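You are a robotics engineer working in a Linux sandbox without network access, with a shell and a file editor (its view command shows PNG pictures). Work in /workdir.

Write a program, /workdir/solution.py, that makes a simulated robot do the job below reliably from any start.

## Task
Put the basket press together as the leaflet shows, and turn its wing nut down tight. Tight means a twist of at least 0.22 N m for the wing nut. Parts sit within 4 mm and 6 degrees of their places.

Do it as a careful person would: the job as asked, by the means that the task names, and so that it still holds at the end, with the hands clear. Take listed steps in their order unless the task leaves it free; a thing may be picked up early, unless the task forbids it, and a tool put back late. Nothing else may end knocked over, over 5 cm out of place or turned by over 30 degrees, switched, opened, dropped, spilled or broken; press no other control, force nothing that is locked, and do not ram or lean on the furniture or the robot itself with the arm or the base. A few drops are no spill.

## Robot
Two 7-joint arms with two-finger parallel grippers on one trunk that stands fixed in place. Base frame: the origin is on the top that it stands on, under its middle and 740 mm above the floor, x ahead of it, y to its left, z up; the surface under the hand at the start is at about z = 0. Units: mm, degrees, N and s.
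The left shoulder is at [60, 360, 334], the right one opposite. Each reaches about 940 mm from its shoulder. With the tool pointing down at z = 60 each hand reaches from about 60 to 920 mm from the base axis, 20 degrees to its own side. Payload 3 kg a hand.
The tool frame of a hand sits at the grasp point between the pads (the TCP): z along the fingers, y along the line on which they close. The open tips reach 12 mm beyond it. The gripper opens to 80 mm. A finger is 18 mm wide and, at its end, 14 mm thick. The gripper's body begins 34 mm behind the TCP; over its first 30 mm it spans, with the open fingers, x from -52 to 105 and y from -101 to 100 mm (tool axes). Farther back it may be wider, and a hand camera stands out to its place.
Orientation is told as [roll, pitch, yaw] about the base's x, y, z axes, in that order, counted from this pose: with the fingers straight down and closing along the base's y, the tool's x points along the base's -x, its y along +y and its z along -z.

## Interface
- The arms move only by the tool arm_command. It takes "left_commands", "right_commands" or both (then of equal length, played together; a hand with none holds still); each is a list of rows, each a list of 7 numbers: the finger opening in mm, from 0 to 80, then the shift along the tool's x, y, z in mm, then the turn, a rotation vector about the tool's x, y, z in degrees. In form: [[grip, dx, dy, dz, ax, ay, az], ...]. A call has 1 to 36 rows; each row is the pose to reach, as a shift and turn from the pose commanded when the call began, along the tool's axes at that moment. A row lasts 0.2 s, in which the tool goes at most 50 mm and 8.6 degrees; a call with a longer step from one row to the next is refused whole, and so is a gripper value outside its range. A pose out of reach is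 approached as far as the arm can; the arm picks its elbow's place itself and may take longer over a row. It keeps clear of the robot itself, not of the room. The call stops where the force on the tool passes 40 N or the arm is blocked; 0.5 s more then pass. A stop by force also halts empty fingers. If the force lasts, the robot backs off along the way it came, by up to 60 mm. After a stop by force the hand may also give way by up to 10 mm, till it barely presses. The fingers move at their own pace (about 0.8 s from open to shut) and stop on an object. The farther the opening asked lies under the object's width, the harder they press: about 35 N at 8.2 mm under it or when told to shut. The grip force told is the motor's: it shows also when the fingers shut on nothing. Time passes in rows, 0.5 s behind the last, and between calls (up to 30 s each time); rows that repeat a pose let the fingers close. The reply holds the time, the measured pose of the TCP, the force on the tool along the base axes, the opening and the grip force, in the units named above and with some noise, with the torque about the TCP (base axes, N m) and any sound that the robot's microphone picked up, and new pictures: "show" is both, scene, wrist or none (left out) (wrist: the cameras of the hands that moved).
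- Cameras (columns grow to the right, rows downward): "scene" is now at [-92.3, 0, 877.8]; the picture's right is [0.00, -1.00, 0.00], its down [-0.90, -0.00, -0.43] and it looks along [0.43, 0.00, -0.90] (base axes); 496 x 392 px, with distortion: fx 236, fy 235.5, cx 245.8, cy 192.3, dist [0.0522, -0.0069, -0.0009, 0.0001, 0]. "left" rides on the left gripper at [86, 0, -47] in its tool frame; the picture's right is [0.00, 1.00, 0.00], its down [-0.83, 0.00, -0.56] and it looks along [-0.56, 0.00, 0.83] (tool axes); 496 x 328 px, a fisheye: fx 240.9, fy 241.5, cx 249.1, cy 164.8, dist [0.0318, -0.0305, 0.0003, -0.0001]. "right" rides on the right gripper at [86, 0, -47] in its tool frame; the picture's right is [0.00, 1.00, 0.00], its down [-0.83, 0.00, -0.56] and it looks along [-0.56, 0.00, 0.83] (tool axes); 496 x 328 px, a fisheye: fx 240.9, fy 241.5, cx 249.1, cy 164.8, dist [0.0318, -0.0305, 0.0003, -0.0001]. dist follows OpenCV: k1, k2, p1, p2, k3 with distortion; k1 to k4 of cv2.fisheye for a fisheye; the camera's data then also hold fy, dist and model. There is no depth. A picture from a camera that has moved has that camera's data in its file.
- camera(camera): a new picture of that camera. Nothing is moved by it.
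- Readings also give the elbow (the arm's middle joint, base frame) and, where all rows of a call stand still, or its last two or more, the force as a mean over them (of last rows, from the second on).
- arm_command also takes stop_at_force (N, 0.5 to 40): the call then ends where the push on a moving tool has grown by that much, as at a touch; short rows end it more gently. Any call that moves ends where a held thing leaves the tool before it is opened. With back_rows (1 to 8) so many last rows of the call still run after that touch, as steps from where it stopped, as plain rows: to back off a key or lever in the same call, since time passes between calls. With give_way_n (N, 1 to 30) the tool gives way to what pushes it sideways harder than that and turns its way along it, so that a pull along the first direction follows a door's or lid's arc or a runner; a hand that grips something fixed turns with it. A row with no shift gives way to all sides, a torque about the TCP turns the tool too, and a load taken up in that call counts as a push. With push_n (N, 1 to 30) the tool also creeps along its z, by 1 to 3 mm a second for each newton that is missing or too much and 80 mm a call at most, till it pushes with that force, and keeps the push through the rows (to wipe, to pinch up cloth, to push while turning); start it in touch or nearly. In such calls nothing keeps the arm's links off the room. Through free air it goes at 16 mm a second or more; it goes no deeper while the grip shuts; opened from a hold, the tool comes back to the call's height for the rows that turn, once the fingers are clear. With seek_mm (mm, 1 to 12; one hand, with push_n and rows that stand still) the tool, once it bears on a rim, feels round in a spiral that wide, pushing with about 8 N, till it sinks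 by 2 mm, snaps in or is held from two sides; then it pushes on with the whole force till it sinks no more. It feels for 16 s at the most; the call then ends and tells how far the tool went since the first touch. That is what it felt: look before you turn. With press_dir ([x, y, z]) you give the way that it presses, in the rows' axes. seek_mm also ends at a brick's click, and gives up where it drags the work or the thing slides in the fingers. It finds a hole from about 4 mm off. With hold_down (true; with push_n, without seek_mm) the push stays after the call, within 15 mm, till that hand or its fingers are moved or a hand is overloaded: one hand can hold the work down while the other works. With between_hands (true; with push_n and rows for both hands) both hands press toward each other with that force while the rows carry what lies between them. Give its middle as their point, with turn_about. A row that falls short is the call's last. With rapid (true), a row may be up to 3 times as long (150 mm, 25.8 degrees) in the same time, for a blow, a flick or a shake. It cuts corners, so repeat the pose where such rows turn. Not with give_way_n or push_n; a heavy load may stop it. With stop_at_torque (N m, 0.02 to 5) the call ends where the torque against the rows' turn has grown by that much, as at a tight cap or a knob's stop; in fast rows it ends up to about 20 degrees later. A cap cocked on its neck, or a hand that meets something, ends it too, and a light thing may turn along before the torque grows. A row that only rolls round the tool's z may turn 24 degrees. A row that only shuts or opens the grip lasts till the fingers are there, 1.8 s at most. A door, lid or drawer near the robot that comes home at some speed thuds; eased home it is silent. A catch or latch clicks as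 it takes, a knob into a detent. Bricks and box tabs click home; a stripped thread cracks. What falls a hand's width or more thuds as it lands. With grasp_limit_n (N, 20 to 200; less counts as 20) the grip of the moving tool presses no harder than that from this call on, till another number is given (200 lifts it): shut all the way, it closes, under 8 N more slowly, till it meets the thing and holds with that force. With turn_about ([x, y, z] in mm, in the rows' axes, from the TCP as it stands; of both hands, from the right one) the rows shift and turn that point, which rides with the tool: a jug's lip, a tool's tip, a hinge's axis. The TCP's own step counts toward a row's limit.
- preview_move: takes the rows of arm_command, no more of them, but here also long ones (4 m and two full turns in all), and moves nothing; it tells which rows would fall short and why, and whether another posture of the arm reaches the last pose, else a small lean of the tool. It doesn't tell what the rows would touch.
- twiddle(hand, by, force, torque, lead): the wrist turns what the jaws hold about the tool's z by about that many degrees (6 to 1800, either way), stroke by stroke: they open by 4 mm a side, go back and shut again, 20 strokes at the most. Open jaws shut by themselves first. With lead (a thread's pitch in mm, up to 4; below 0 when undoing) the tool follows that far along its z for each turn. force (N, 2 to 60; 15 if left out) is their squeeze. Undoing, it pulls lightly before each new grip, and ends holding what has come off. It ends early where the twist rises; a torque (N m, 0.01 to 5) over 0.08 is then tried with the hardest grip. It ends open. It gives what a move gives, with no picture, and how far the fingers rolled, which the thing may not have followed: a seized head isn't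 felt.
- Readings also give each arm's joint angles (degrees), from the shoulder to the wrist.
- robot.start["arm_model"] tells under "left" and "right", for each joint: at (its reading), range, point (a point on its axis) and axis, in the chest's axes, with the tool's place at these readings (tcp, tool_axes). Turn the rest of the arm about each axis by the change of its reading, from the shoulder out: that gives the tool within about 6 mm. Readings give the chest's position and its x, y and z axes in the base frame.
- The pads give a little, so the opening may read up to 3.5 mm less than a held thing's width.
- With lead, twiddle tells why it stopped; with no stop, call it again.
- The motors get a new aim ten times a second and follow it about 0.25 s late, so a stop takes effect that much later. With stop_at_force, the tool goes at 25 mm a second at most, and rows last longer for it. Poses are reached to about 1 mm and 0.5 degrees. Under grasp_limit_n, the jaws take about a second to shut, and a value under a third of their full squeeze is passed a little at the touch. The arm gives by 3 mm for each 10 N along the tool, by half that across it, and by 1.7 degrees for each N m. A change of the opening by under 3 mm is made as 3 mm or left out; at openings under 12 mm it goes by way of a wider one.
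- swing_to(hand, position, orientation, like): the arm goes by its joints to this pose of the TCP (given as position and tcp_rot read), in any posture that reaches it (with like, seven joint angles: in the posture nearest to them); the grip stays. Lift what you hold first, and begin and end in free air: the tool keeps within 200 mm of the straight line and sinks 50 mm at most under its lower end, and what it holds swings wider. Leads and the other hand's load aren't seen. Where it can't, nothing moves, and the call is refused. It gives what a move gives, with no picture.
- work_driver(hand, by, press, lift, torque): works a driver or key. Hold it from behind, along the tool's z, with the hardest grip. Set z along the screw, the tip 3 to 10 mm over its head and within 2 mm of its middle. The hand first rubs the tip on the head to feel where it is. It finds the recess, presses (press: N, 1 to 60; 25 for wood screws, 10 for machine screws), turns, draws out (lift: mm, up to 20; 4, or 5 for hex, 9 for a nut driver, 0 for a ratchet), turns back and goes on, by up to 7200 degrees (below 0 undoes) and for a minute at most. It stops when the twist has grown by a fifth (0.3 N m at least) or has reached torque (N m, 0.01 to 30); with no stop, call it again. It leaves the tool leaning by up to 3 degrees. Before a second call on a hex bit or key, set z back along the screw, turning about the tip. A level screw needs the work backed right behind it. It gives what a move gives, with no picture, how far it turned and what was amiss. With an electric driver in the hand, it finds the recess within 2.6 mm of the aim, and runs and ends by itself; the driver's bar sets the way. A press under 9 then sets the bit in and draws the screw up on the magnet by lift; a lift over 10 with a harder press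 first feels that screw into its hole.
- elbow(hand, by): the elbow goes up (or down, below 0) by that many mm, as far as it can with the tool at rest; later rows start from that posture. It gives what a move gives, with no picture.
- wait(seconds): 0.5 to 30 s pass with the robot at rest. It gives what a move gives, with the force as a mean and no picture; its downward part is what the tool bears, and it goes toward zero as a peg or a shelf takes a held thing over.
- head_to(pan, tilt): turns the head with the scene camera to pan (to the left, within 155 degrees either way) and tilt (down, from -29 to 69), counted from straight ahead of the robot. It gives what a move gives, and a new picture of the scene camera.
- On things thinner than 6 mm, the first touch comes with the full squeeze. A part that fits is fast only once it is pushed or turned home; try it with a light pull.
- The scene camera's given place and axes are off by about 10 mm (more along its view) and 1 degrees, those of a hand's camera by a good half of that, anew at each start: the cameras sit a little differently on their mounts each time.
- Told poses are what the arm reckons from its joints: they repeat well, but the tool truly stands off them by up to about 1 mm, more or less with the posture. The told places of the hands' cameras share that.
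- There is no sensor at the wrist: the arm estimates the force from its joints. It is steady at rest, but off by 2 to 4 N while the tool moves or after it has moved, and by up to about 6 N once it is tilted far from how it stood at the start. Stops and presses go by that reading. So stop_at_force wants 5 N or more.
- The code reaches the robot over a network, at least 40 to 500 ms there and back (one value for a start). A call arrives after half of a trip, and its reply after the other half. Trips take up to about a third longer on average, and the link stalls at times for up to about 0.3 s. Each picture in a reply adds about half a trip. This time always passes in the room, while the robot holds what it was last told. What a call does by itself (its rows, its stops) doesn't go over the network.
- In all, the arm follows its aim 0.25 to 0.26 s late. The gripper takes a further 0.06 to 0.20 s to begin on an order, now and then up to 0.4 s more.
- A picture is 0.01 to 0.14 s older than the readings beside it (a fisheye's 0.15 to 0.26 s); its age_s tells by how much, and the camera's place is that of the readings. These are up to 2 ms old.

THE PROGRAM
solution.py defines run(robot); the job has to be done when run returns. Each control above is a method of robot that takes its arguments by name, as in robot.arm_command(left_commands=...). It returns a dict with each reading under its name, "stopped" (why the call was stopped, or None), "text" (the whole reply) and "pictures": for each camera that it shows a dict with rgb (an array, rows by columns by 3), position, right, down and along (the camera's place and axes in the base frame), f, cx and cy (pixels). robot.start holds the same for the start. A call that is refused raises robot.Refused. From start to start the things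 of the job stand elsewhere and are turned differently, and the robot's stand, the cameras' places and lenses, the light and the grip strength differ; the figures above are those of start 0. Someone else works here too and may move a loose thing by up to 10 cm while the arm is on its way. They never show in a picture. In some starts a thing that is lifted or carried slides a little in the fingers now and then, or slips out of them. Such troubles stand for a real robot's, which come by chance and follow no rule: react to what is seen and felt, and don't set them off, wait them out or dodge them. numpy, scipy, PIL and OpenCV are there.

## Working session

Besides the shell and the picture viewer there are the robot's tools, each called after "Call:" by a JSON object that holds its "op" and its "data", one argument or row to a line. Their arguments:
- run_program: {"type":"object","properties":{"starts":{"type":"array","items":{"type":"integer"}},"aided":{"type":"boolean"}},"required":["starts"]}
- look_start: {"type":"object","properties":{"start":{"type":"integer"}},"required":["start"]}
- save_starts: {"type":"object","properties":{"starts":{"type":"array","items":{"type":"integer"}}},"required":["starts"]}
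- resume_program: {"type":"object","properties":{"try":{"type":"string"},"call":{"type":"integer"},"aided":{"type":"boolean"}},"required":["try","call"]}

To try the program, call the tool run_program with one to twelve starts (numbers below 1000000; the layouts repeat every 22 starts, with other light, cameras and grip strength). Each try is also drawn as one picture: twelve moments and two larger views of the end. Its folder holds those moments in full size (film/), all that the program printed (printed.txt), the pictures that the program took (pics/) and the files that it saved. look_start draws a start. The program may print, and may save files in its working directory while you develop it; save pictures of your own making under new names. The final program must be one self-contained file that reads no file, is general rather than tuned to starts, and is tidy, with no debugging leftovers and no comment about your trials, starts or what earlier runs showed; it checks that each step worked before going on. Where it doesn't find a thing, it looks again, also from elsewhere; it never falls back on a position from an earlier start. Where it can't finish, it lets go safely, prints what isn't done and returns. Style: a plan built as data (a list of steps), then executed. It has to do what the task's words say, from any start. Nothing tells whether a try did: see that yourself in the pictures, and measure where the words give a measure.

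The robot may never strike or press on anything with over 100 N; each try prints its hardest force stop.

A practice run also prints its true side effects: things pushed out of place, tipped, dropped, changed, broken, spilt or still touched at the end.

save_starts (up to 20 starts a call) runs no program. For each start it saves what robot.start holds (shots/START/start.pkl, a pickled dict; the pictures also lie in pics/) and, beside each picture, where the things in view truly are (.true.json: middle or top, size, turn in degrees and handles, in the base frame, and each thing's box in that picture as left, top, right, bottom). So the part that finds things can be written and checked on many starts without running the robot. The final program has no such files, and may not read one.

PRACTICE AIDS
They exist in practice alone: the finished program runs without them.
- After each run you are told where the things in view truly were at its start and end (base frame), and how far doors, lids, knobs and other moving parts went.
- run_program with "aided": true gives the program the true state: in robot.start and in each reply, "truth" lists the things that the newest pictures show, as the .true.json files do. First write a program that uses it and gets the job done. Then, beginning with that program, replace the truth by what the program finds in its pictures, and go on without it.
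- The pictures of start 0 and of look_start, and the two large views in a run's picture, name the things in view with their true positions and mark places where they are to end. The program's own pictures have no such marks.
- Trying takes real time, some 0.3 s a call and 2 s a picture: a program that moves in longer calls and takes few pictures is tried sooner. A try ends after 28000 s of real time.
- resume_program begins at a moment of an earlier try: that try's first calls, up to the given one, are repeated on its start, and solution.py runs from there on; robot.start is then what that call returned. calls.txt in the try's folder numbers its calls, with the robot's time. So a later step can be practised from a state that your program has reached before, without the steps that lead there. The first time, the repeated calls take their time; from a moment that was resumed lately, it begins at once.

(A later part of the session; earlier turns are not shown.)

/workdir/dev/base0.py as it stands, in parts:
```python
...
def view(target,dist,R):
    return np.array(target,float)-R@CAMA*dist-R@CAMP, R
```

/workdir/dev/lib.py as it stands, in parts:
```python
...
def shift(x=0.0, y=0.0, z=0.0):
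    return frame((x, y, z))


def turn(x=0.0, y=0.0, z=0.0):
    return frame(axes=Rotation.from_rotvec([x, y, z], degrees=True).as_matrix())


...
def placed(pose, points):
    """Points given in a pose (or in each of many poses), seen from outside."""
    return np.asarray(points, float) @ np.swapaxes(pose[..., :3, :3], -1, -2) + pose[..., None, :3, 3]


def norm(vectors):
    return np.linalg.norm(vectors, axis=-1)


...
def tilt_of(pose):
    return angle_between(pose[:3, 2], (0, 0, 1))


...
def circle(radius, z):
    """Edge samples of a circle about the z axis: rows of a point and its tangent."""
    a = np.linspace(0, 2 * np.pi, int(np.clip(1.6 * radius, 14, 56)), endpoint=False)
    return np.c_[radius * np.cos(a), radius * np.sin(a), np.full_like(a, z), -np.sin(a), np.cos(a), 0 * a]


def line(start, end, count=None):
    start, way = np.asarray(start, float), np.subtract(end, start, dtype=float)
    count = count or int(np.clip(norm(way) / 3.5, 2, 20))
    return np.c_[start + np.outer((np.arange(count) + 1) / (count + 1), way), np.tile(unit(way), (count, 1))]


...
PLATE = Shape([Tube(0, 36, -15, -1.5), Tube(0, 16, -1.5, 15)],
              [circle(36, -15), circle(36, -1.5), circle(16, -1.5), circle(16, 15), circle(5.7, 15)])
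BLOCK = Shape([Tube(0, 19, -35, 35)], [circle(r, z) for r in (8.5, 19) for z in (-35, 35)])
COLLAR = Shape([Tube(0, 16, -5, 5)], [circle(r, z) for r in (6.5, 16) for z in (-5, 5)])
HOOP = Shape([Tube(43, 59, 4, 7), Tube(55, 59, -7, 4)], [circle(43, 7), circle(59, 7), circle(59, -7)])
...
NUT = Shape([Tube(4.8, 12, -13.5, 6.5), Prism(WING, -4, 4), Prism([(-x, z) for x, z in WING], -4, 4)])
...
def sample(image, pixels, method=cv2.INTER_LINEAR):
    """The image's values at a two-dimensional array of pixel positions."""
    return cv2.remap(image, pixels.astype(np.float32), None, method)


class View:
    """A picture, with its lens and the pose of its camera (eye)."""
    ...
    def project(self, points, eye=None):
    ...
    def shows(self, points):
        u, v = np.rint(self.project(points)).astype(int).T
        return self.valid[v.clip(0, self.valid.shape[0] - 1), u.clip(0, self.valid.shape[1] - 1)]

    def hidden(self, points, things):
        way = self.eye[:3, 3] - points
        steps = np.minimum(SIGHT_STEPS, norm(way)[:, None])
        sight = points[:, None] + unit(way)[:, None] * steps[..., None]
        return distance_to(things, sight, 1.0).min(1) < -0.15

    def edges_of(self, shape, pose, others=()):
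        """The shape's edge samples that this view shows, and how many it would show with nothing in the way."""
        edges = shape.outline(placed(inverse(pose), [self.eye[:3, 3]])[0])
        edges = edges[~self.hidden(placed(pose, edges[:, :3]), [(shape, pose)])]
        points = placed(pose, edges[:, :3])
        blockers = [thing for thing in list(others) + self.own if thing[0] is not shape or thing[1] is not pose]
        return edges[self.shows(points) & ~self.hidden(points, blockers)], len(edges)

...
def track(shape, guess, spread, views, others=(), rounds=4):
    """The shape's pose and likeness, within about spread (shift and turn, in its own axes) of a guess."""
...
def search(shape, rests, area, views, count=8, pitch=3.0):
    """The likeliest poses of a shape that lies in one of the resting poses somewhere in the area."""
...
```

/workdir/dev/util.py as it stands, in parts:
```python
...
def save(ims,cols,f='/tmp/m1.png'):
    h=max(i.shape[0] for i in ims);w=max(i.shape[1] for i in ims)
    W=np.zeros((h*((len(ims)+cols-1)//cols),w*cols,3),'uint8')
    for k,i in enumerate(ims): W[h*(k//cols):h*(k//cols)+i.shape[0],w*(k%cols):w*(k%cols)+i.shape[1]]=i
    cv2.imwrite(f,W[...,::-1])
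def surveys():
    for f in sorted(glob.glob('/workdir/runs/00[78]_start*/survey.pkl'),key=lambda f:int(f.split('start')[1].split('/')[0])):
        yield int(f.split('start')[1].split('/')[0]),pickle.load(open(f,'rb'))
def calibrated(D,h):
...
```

```bash
cd /workdir && cat > /tmp/a.py <<'E'
import sys; sys.path.insert(0,'/workdir/dev')
from util import *
D=dict(surveys())
d=D[2]
print([ (x['h'],x['tag']) for x in d['data']])
for t in d['start']['truth']: print(t)
save([x['pic']['rgb'][::-1,::-1] for x in d['data']]+[d['start']['pictures']['scene']['rgb'][:328]],4)
E
python3 /tmp/a.py
```

```text
[('left', 'press'), ('left', 'press'), ('left', 'press'), ('left', 'press'), ('left', 'rack'), ('left', 'rack'), ('left', 'rack'), ('right', 'press'), ('right', 'press'), ('right', 'press'), ('right', 'press'), ('right', 'parts'), ('right', 'parts'), ('right', 'parts'), ('right', 'parts')]
{'name': 'basket press', 'centre': [231.0, 47.0, 77.0], 'size': [190.0, 191.0, 154.0], 'yaw': -151.0, 'tilt': 0, 'foot_top_z': [0.0, 154.0]}
{'name': 'oak stave', 'centre': [429.0, 435.0, 53.0], 'size': [28.0, 9.0, 85.0], 'yaw': -89.0, 'tilt': 0, 'foot_top_z': [10.0, 95.0]}
{'name': 'oak stave', 'centre': [431.0, 377.0, 53.0], 'size': [28.0, 9.0, 85.0], 'yaw': -89.0, 'tilt': 0, 'foot_top_z': [10.0, 95.0]}
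{'name': 'oak stave', 'centre': [432.0, 319.0, 53.0], 'size': [28.0, 9.0, 85.0], 'yaw': -89.0, 'tilt': 0, 'foot_top_z': [10.0, 95.0]}
{'name': 'oak stave', 'centre': [434.0, 261.0, 53.0], 'size': [28.0, 9.0, 85.0], 'yaw': -89.0, 'tilt': 0, 'foot_top_z': [10.0, 95.0]}
{'name': 'oak stave', 'centre': [309.0, 432.0, 53.0], 'size': [28.0, 9.0, 85.0], 'yaw': -89.0, 'tilt': 0, 'foot_top_z': [10.0, 95.0]}
{'name': 'oak stave', 'centre': [311.0, 374.0, 53.0], 'size': [28.0, 9.0, 85.0], 'yaw': -89.0, 'tilt': 0, 'foot_top_z': [10.0, 95.0]}
{'name': 'oak stave', 'centre': [312.0, 316.0, 53.0], 'size': [28.0, 9.0, 85.0], 'yaw': -89.0, 'tilt': 0, 'foot_top_z': [10.0, 95.0]}
{'name': 'oak stave', 'centre': [314.0, 258.0, 53.0], 'size': [28.0, 9.0, 85.0], 'yaw': -89.0, 'tilt': 0, 'foot_top_z': [10.0, 95.0]}
{'name': 'pressing plate', 'centre': [177.0, -156.0, 21.0], 'size': [72.0, 72.0, 30.0], 'yaw': 67.0, 'tilt': 11, 'foot_top_z': [-2.0, 45.0]}
{'name': 'steel hoop', 'centre': [366.0, -188.0, 17.0], 'size': [118.0, 118.0, 14.0], 'yaw': -180.0, 'tilt': 0, 'foot_top_z': [10.0, 24.0]}
{'name': 'pressing block', 'centre': [531.0, -244.0, 18.0], 'size': [38.0, 38.0, 70.0], 'yaw': -90.0, 'tilt': 90, 'foot_top_z': [-8.0, 45.0]}
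{'name': 'brass collar', 'centre': [357.0, -378.0, 12.0], 'size': [32.0, 32.0, 10.0], 'yaw': 179.0, 'tilt': 29, 'foot_top_z': [0.0, 25.0]}
{'name': 'wing nut', 'centre': [244.0, -365.0, 24.0], 'size': [58.0, 24.0, 27.0], 'yaw': 96.0, 'tilt': 0, 'foot_top_z': [10.0, 37.0]}
{'name': 'stave board', 'centre': [342.0, 346.0, 12.0], 'size': [240.0, 290.0, 24.0], 'yaw': -89.0, 'tilt': 0, 'foot_top_z': [0.0, 24.0]}
{'name': 'press leaflet', 'centre': [606.0, 55.0, 133.0], 'size': [420.0, 193.0, 265.0], 'yaw': -90.0, 'tilt': 0, 'foot_top_z': [0.0, 265.0]}
```

View /tmp/m1.png

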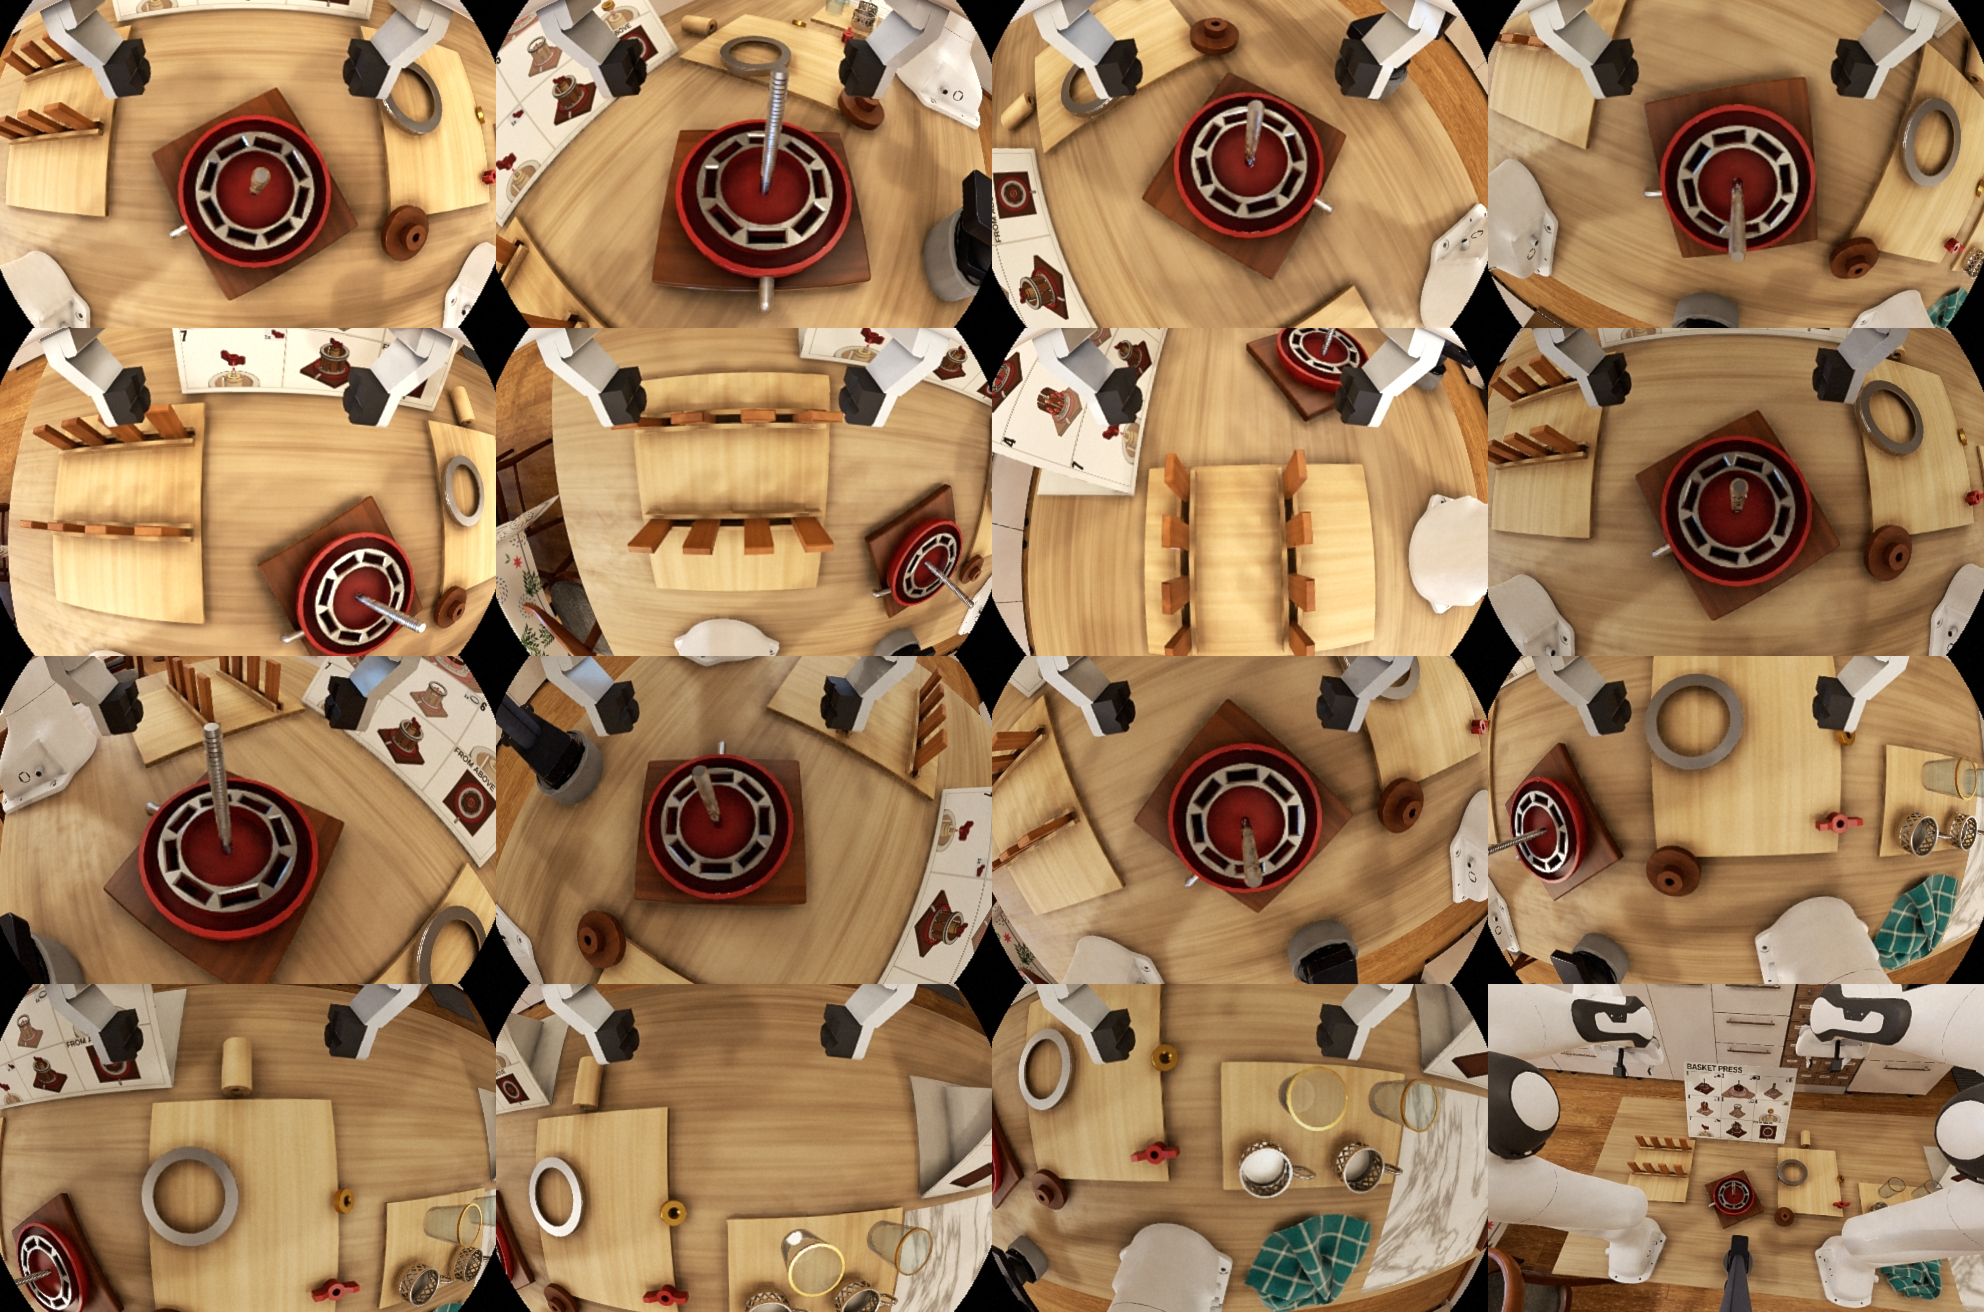

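```bash
cd /workdir && cat > dev/cache.py <<'E'
import sys; sys.path.insert(0,'/workdir/dev')
from util import *
out={}
for s,D in surveys():
    o={}
    for h in ('left','right'):
        V,m,m2,P,sc=calibrated(D,h); o[h]=(m2,P,sc)
    out[s]=o; print(s,o['left'][1][:3,3],o['right'][1][:3,3],flush=True)
pickle.dump(out,open('/workdir/dev/mounts.pkl','wb'))
E
time python3 dev/cache.py
cat >> dev/util.py <<'E'
def cached(s,D,h):
    m,P,sc=pickle.load(open('/workdir/dev/mounts.pkl','rb'))[s][h]
    return [View(d['pic'],d['told'],m,d['w']) for d in D['data'] if d['h']==h],P
def alltruth(D):
    seen={}
    for d in D['data']:
        for t in d['truth']: seen[(t['name'],tuple(np.round(np.array(t['centre'])/20)) if t['name']=='oak stave' else 0)]=t
    return list(seen.values())
E
cat > /tmp/a.py <<'E'
import sys; sys.path.insert(0,'/workdir/dev')
from util import *
AREA=(90,600,-600,-90)
UP=lambda z:[shift(z=z)]
K={'pressing plate':(PLATE,[shift(z=24)],[4,4,3,7,7,.1]),'steel hoop':(HOOP,[shift(z=16)],[4,4,3,4,4,.1]),
 'pressing block':(BLOCK,[shift(z=44)]+[shift(z=19)@turn(z=a)@turn(y=90) for a in range(0,180,20)],[4,4,4,6,6,.1]),
 'brass collar':(COLLAR,[shift(z=14)],[3,3,3,14,14,.1]),
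 'wing nut':(NUT,[shift(z=23)@turn(z=a) for a in range(0,180,20)]+[shift(z=14)@turn(z=a)@turn(x=90) for a in range(0,360,30)],[3,3,3,12,12,12])}
for s,D in surveys():
    V,P=cached(s,D,'right');T=alltruth(D)
    for n,(sh,rests,sp) in K.items():
        t0=time.time();t=[t for t in T if t['name']==n][0]
        c=search(sh,rests,AREA,V[4:],6);t1=time.time()
        R=sorted([track(sh,p,sp,V[4:]) for p in c],key=lambda r:-r[1])
        good=[r for r in R if norm(r[0][:3,3]-t['centre'])<15];bad=[r for r in R if norm(r[0][:3,3]-t['centre'])>=15]
        print(s,n,'tilt',t['tilt'],'|',(good[0][0][:3,3]-t['centre'],round(tilt_of(good[0][0])),round(good[0][1],2)) if good else None,'bad',(bad[0][0][:3,3].round(),round(bad[0][1],2)) if bad else None,'%.1f %.1f'%(t1-t0,time.time()-t1),flush=True)
E
time python3 /tmp/a.py
```

```text
0 [272.53 -17.12  -0.78] [275.02 -17.23  -0.12]
1 [256.81 -87.54  -0.51] [256.25 -84.97   0.17]
2 [235.92  36.97  -0.13] [235.13  38.35  -0.62]
3 [ 272.44 -132.04   -1.13] [ 271.93 -129.58   -0.4 ]
7 [ 321.3  -101.88   -0.  ] [ 319.93 -101.22   -1.13]
9 [308.68  -7.72  -0.42] [309.29  -7.51   0.27]
14 [262.84   9.06  -0.55] [263.37   7.6   -0.77]
15 [252.82  -3.75  -0.97] [251.58  -3.66   0.06]
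16 [262.83  -2.91  -0.69] [260.56  -2.93  -0.24]
17 [295.35 -21.83  -0.63] [294.43 -20.27  -0.56]
18 [321.3  -64.09  -0.59] [318.76 -63.51  -0.46]
0 pressing plate tilt 0 | (array([ 2.2 ,  0.1 , -0.43]), 1, 0.68) bad (array([ 349., -238.,   21.]), 0.47) 0.9 1.0
0 steel hoop tilt 0 | (array([ 2.02, -0.02,  0.06]), 2, 0.9) bad (array([ 168., -544.,   12.]), 0.41) 0.7 1.2
0 pressing block tilt 0 | None bad (array([ 299., -112.,   12.]), 0.39) 2.2 0.9
0 brass collar tilt 25 | (array([ 2.03,  0.11, -3.27]), 1, 0.56) bad (array([ 178., -229.,   15.]), 0.52) 0.6 0.5
0 wing nut tilt 0 | None bad (array([ 330., -286.,   19.]), 0.42) 4.8 1.1
1 pressing plate tilt 0 | (array([ 0.53, -0.19, -2.76]), 2, 0.76) bad (array([ 538., -252.,   34.]), 0.53) 0.7 1.1
1 steel hoop tilt 9 | (array([-0.5 ,  2.28, -1.35]), 7, 0.75) bad (array([254., -81.,  24.]), 0.6) 0.8 1.1
1 pressing block tilt 90 | None bad (array([ 238., -352.,    3.]), 0.39) 2.1 0.9
1 brass collar tilt 0 | (array([ 1.55,  1.31, -2.38]), 1, 0.77) bad (array([ 234., -351.,   20.]), 0.55) 0.7 0.5
1 wing nut tilt 0 | None bad (array([ 222., -136.,   11.]), 0.39) 4.3 1.0
2 pressing plate tilt 11 | (array([-0.41, -0.36,  3.22]), 11, 0.77) bad (array([ 366., -186.,   25.]), 0.44) 0.7 1.1
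2 steel hoop tilt 0 | (array([-0.99,  0.76,  1.46]), 0, 0.89) bad (array([ 157., -167.,   15.]), 0.36) 0.8 1.0
2 pressing block tilt 90 | (array([-2.01,  0.76,  1.97]), 90, 0.61) bad (array([ 174., -150.,   15.]), 0.39) 2.2 0.7
2 brass collar tilt 29 | (array([-0.38,  1.96, -3.68]), 14, 0.54) bad (array([ 176., -156.,   19.]), 0.49) 0.7 0.6
2 wing nut tilt 0 | (array([-1.31,  1.16, -1.66]), 1, 0.62) bad (array([ 404., -156.,   14.]), 0.37) 3.9 0.8
3 pressing plate tilt 0 | (array([-0.75,  2.08, -2.54]), 1, 0.81) bad (array([ 536., -242.,   33.]), 0.48) 0.7 1.1
3 steel hoop tilt 0 | (array([-0.69,  3.11, -0.86]), 1, 0.78) bad (array([ 269., -127.,   31.]), 0.68) 0.7 1.2
3 pressing block tilt 0 | (array([ 1.15,  1.53, -5.05]), 1, 0.6) bad (array([ 270., -128.,   30.]), 0.3) 2.0 0.9
3 brass collar tilt 0 | (array([ 0.39,  2.45, -4.37]), 7, 0.75) bad (array([ 234., -391.,   20.]), 0.46) 0.7 0.5
3 wing nut tilt 0 | None bad (array([ 259., -386.,   10.]), 0.39) 4.3 0.9
7 pressing plate tilt 0 | (array([-1.18,  0.4 , -1.67]), 0, 0.77) bad (array([ 538., -245.,   29.]), 0.53) 0.7 1.0
7 steel hoop tilt 0 | (array([-1.38,  0.12, -2.83]), 0, 0.74) bad (array([319., -94.,  22.]), 0.66) 0.7 0.9
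7 pressing block tilt 90 | None bad (array([ 260., -174.,   16.]), 0.37) 2.2 1.0
7 brass collar tilt 0 | (array([-1.72,  0.17, -2.39]), 1, 0.75) bad (array([ 541., -235.,   23.]), 0.54) 0.7 0.5
7 wing nut tilt 27 | None bad (array([ 282., -122.,   24.]), 0.44) 4.4 0.9
9 pressing plate tilt 9 | (array([ 0.27, -0.81, -1.25]), 9, 0.79) bad (array([ 549., -151.,   28.]), 0.47) 0.7 1.0
9 steel hoop tilt 0 | (array([ 1.73, -0.51, -1.04]), 1, 0.85) bad (array([ 207., -544.,   11.]), 0.31) 0.8 1.1
9 pressing block tilt 90 | (array([ 1.14, -1.15, -0.59]), 91, 0.64) bad (array([ 157., -188.,   10.]), 0.4) 2.1 0.9
9 brass collar tilt 0 | (array([ 1.2 ,  0.01, -2.93]), 6, 0.65) bad (array([ 157., -191.,   26.]), 0.58) 0.7 0.6
9 wing nut tilt 0 | None bad (array([ 352., -224.,   20.]), 0.36) 4.3 0.9
14 pressing plate tilt 0 | (array([ 0.3 , -1.77, -2.52]), 1, 0.78) bad (array([ 371., -235.,   24.]), 0.45) 0.7 1.0
14 steel hoop tilt 0 | (array([ 0.84, -1.34, -2.31]), 1, 0.88) bad (array([ 178., -260.,    8.]), 0.37) 0.8 1.1
14 pressing block tilt 90 | (array([ 0.51, -2.12,  0.32]), 91, 0.59) bad (array([ 364., -239.,   16.]), 0.42) 1.8 0.8
14 brass collar tilt 0 | (array([ 0.62, -1.85, -0.95]), 11, 0.72) bad (array([ 199., -255.,   29.]), 0.59) 0.7 0.5
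14 wing nut tilt 90 | None bad (array([ 226., -246.,   14.]), 0.35) 4.4 0.9
15 pressing plate tilt 15 | (array([-1.36, -0.71, -0.96]), 15, 0.77) bad (array([ 354., -270.,   19.]), 0.44) 0.7 1.1
15 steel hoop tilt 0 | (array([-0.81, -0.03, -0.95]), 1, 0.83) bad (array([ 350., -254.,   18.]), 0.42) 0.8 1.2
15 pressing block tilt 0 | (array([-0.7 ,  0.63, -0.95]), 1, 0.58) bad (array([ 350., -262.,   10.]), 0.43) 2.0 0.8
15 brass collar tilt 33 | (array([-0.7 ,  0.43, -7.35]), 3, 0.59) bad (array([ 181., -208.,   22.]), 0.53) 0.6 0.5
15 wing nut tilt 0 | (array([ -2.53,  -3.76, -11.13]), 68, 0.39) bad (array([ 329., -315.,   17.]), 0.36) 3.8 0.9
16 pressing plate tilt 0 | (array([-1.89,  0.  , -1.13]), 0, 0.86) bad (array([ 353., -247.,   20.]), 0.48) 0.8 1.1
16 steel hoop tilt 0 | (array([-1.49,  0.47, -1.8 ]), 0, 0.87) bad (array([ 203., -303.,    8.]), 0.35) 0.7 1.1
16 pressing block tilt 0 | None bad (array([ 348., -251.,   18.]), 0.47) 1.8 0.8
16 brass collar tilt 0 | (array([-1.77,  0.1 , -1.98]), 0, 0.83) bad (array([ 219., -292.,   20.]), 0.5) 0.7 0.5
16 wing nut tilt 90 | None bad (array([ 327., -290.,   18.]), 0.36) 4.3 0.9
17 pressing plate tilt 10 | (array([-0.67,  1.5 ,  0.92]), 11, 0.8) bad (array([ 374., -253.,   23.]), 0.44) 0.7 1.0
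17 steel hoop tilt 0 | (array([-0.84,  2.13,  0.89]), 1, 0.83) bad (array([ 214., -535.,   15.]), 0.3) 0.9 1.0
17 pressing block tilt 0 | (array([-1.12,  2.04, -0.26]), 1, 0.7) bad (array([ 323., -108.,   17.]), 0.43) 2.0 0.8
17 brass collar tilt 22 | (array([-1.24,  2.43, -1.49]), 24, 0.62) bad (array([ 162., -246.,   18.]), 0.46) 0.8 0.5
17 wing nut tilt 0 | None bad (array([ 329., -276.,   17.]), 0.35) 4.1 1.0
18 pressing plate tilt 10 | (array([-2.13, -0.38, -0.35]), 10, 0.78) bad (array([ 306., -270.,   18.]), 0.45) 0.7 0.9
18 steel hoop tilt 0 | (array([-2.31,  0.28, -0.78]), 1, 0.9) bad (array([ 305., -251.,    5.]), 0.47) 0.7 1.0
18 pressing block tilt 0 | None bad (array([ 137., -230.,   11.]), 0.37) 2.2 0.8
18 brass collar tilt 0 | (array([-1.78,  1.04, -1.76]), 2, 0.8) bad (array([ 114., -226.,   19.]), 0.5) 0.8 0.6
18 wing nut tilt 0 | None bad (array([273., -99.,  14.]), 0.37) 4.3 1.0
real	0m54.205s
user	0m55.005s
sys	0m4.865s

real	2m24.840s
user	3m29.141s
sys	0m4.475s
```

```bash
cd /workdir && cat > /tmp/a.py <<'E'
import sys; sys.path.insert(0,'/workdir/dev')
from util import *
def crop(view,c,w=64,sc=3):
    u,v=view.project(np.array([c],float))[0]
    M=np.float32([[sc,0,w*sc/2-u*sc],[0,sc,w*sc/2-v*sc]])
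    return cv2.warpAffine(view.rgb,M,(w*sc,w*sc),flags=cv2.INTER_CUBIC)[::-1,::-1]
ims=[]
for s,D in surveys():
    V,P=cached(s,D,'right');T=alltruth(D)
    for n in ('wing nut','pressing block','brass collar'):
        t=[t for t in T if t['name']==n][0]
        for v in V[4:]: ims.append(crop(v,t['centre'],72,2))
save(ims,12)
E
python3 /tmp/a.py
```

```text
(no output)
```

View /tmp/m1.png

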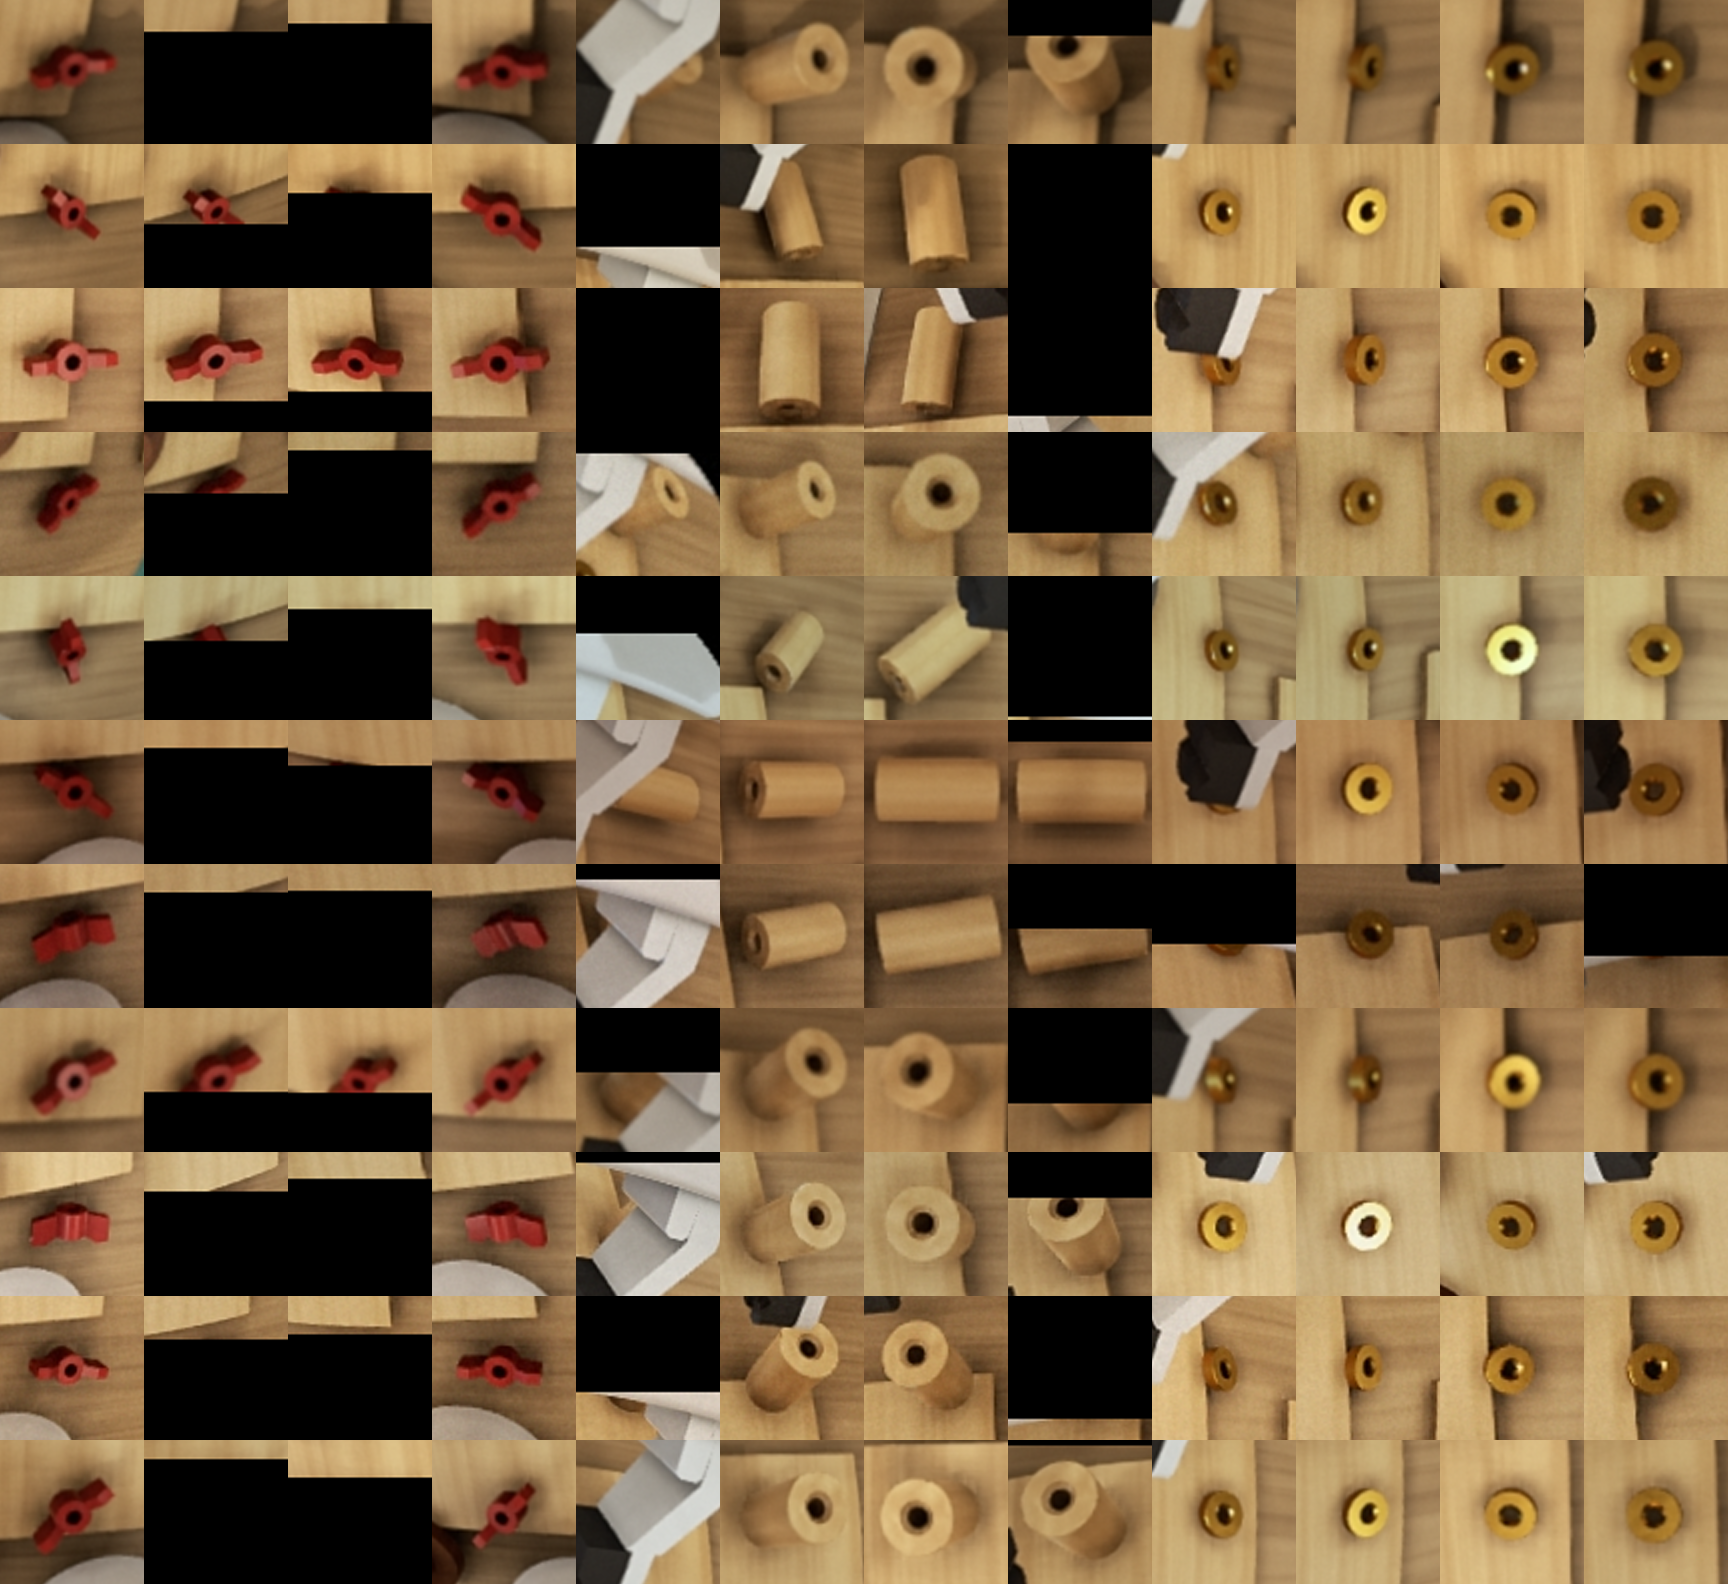

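```bash
cd /workdir && cat >> dev/util.py <<'E'
def crop(view,c,w=64,sc=3,things=(),others=()):
    u,v=view.project(np.array([c],float))[0]
    M=np.float32([[sc,0,w*sc/2-u*sc],[0,sc,w*sc/2-v*sc]])
    im=cv2.warpAffine(view.rgb,M,(w*sc,w*sc),flags=cv2.INTER_CUBIC)
    for sh,p in things:
        e,_=view.edges_of(sh,p,list(things)+list(others))
        for x,y in view.project(placed(p,e[:,:3]))*sc+M[:,2]: cv2.circle(im,(int(round(x)),int(round(y))),1 if sc>3 else 0,(0,255,0),-1)
    return im[::-1,::-1]
E
cat > /tmp/a.py <<'E'
import sys; sys.path.insert(0,'/workdir/dev')
from util import *
import collections
pts={'wing nut':[(18,0,5),(-18,0,5),(24,0,5),(-24,0,5)],'pressing plate':circle(27,-3)[:,:3],'steel hoop':circle(51,6)[:,:3],'brass collar':circle(11.5,3)[:,:3],'pressing block':[(0,0,0),(8,0,0),(0,8,0),(-8,0,0),(0,-8,0)],'oak stave':[(x,0,z) for x in (-6,0,6) for z in (0,20,38)],'basket press':circle(74,43.5)[:,:3]}
col={'wing nut':(255,0,0),'pressing plate':(120,60,20),'steel hoop':(0,0,255),'brass collar':(220,200,0),'pressing block':(0,180,0),'oak stave':(255,0,255),'basket press':(0,200,200)}
W=[np.full((700,900,3),255,'uint8') for _ in range(2)]
for s,D in surveys():
  for h in ('left','right'):
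    V,P=cached(s,D,h);T=alltruth(D);meds=[]
    for v in V:
        L=np.log(v.smooth+8);ab=np.dstack([L[...,0]-L[...,1],L[...,1]-L[...,2]]);med=np.median(ab[v.valid],0);meds.append(med)
        for t in T:
            if t['name'] not in pts or t['tilt']>45 and t['name']=='wing nut': continue
            p=placed(P if t['name']=='basket press' else shift(*t['centre'])@turn(z=t['yaw']),pts[t['name']])
            if norm(p.mean(0)-v.eye[:3,3])>340: continue
            p=p[v.shows(p)&~v.hidden(p,v.own)&(v.project(p)[:,1]<230)]
            if not len(p): continue
            for a,b in sample(ab,v.project(p)[None])[0]:
                cv2.circle(W[0],(int(100+a*400),int(600-b*300)),1,col[t['name']],-1)
                cv2.circle(W[1],(int(200+(a-med[0])*400),int(450-(b-med[1])*300)),1,col[t['name']],-1)
    print(s,h,np.array(meds).T.round(2).tolist())
for w,o in zip(W,((100,600),(200,450))):
    for k in range(-2,8):
        cv2.line(w,(o[0]+k*100,0),(o[0]+k*100,700),(0,0,0) if k==0 else (210,210,210));cv2.line(w,(0,o[1]-k*75),(900,o[1]-k*75),(0,0,0) if k==0 else (210,210,210))
save(W,2)
E
python3 /tmp/a.py | sed 's/\([0-9]\.[0-9][0-9]\)[0-9]*/\1/g' | head -10
```

```text
0 left [[0.28, 0.28, 0.28, 0.28, 0.28, 0.28, 0.27], [0.41, 0.40, 0.40, 0.40, 0.41, 0.41, 0.41]]
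0 right [[0.25, 0.23, 0.25, 0.25, 0.23, 0.23, 0.25, 0.21], [0.38, 0.27, 0.37, 0.37, 0.38, 0.38, 0.40, 0.37]]
1 left [[0.23, 0.25, 0.23, 0.23, 0.23, 0.23, 0.23], [0.40, 0.41, 0.40, 0.40, 0.43, 0.41, 0.41]]
1 right [[0.25, 0.25, 0.25, 0.25, 0.25, 0.23, 0.23, 0.23], [0.41, 0.37, 0.40, 0.40, 0.40, 0.40, 0.41, 0.40]]
2 left [[0.23, 0.25, 0.25, 0.23, 0.21, 0.20, 0.20], [0.37, 0.37, 0.37, 0.37, 0.37, 0.37, 0.37]]
2 right [[0.25, 0.25, 0.25, 0.25, 0.23, 0.23, 0.23, 0.20], [0.38, 0.33, 0.37, 0.37, 0.37, 0.37, 0.40, 0.37]]
3 left [[0.18, 0.18, 0.18, 0.18, 0.18, 0.17, 0.15], [0.34, 0.34, 0.34, 0.34, 0.36, 0.34, 0.34]]
3 right [[0.23, 0.21, 0.21, 0.21, 0.21, 0.20, 0.20, 0.18], [0.37, 0.31, 0.36, 0.36, 0.37, 0.36, 0.38, 0.36]]
7 left [[0.20, 0.21, 0.21, 0.21, 0.20, 0.18, 0.18], [0.34, 0.34, 0.33, 0.34, 0.36, 0.34, 0.34]]
7 right [[0.15, 0.15, 0.15, 0.15, 0.15, 0.15, 0.14, 0.11], [0.31, 0.23, 0.28, 0.30, 0.31, 0.31, 0.31, 0.30]]
```

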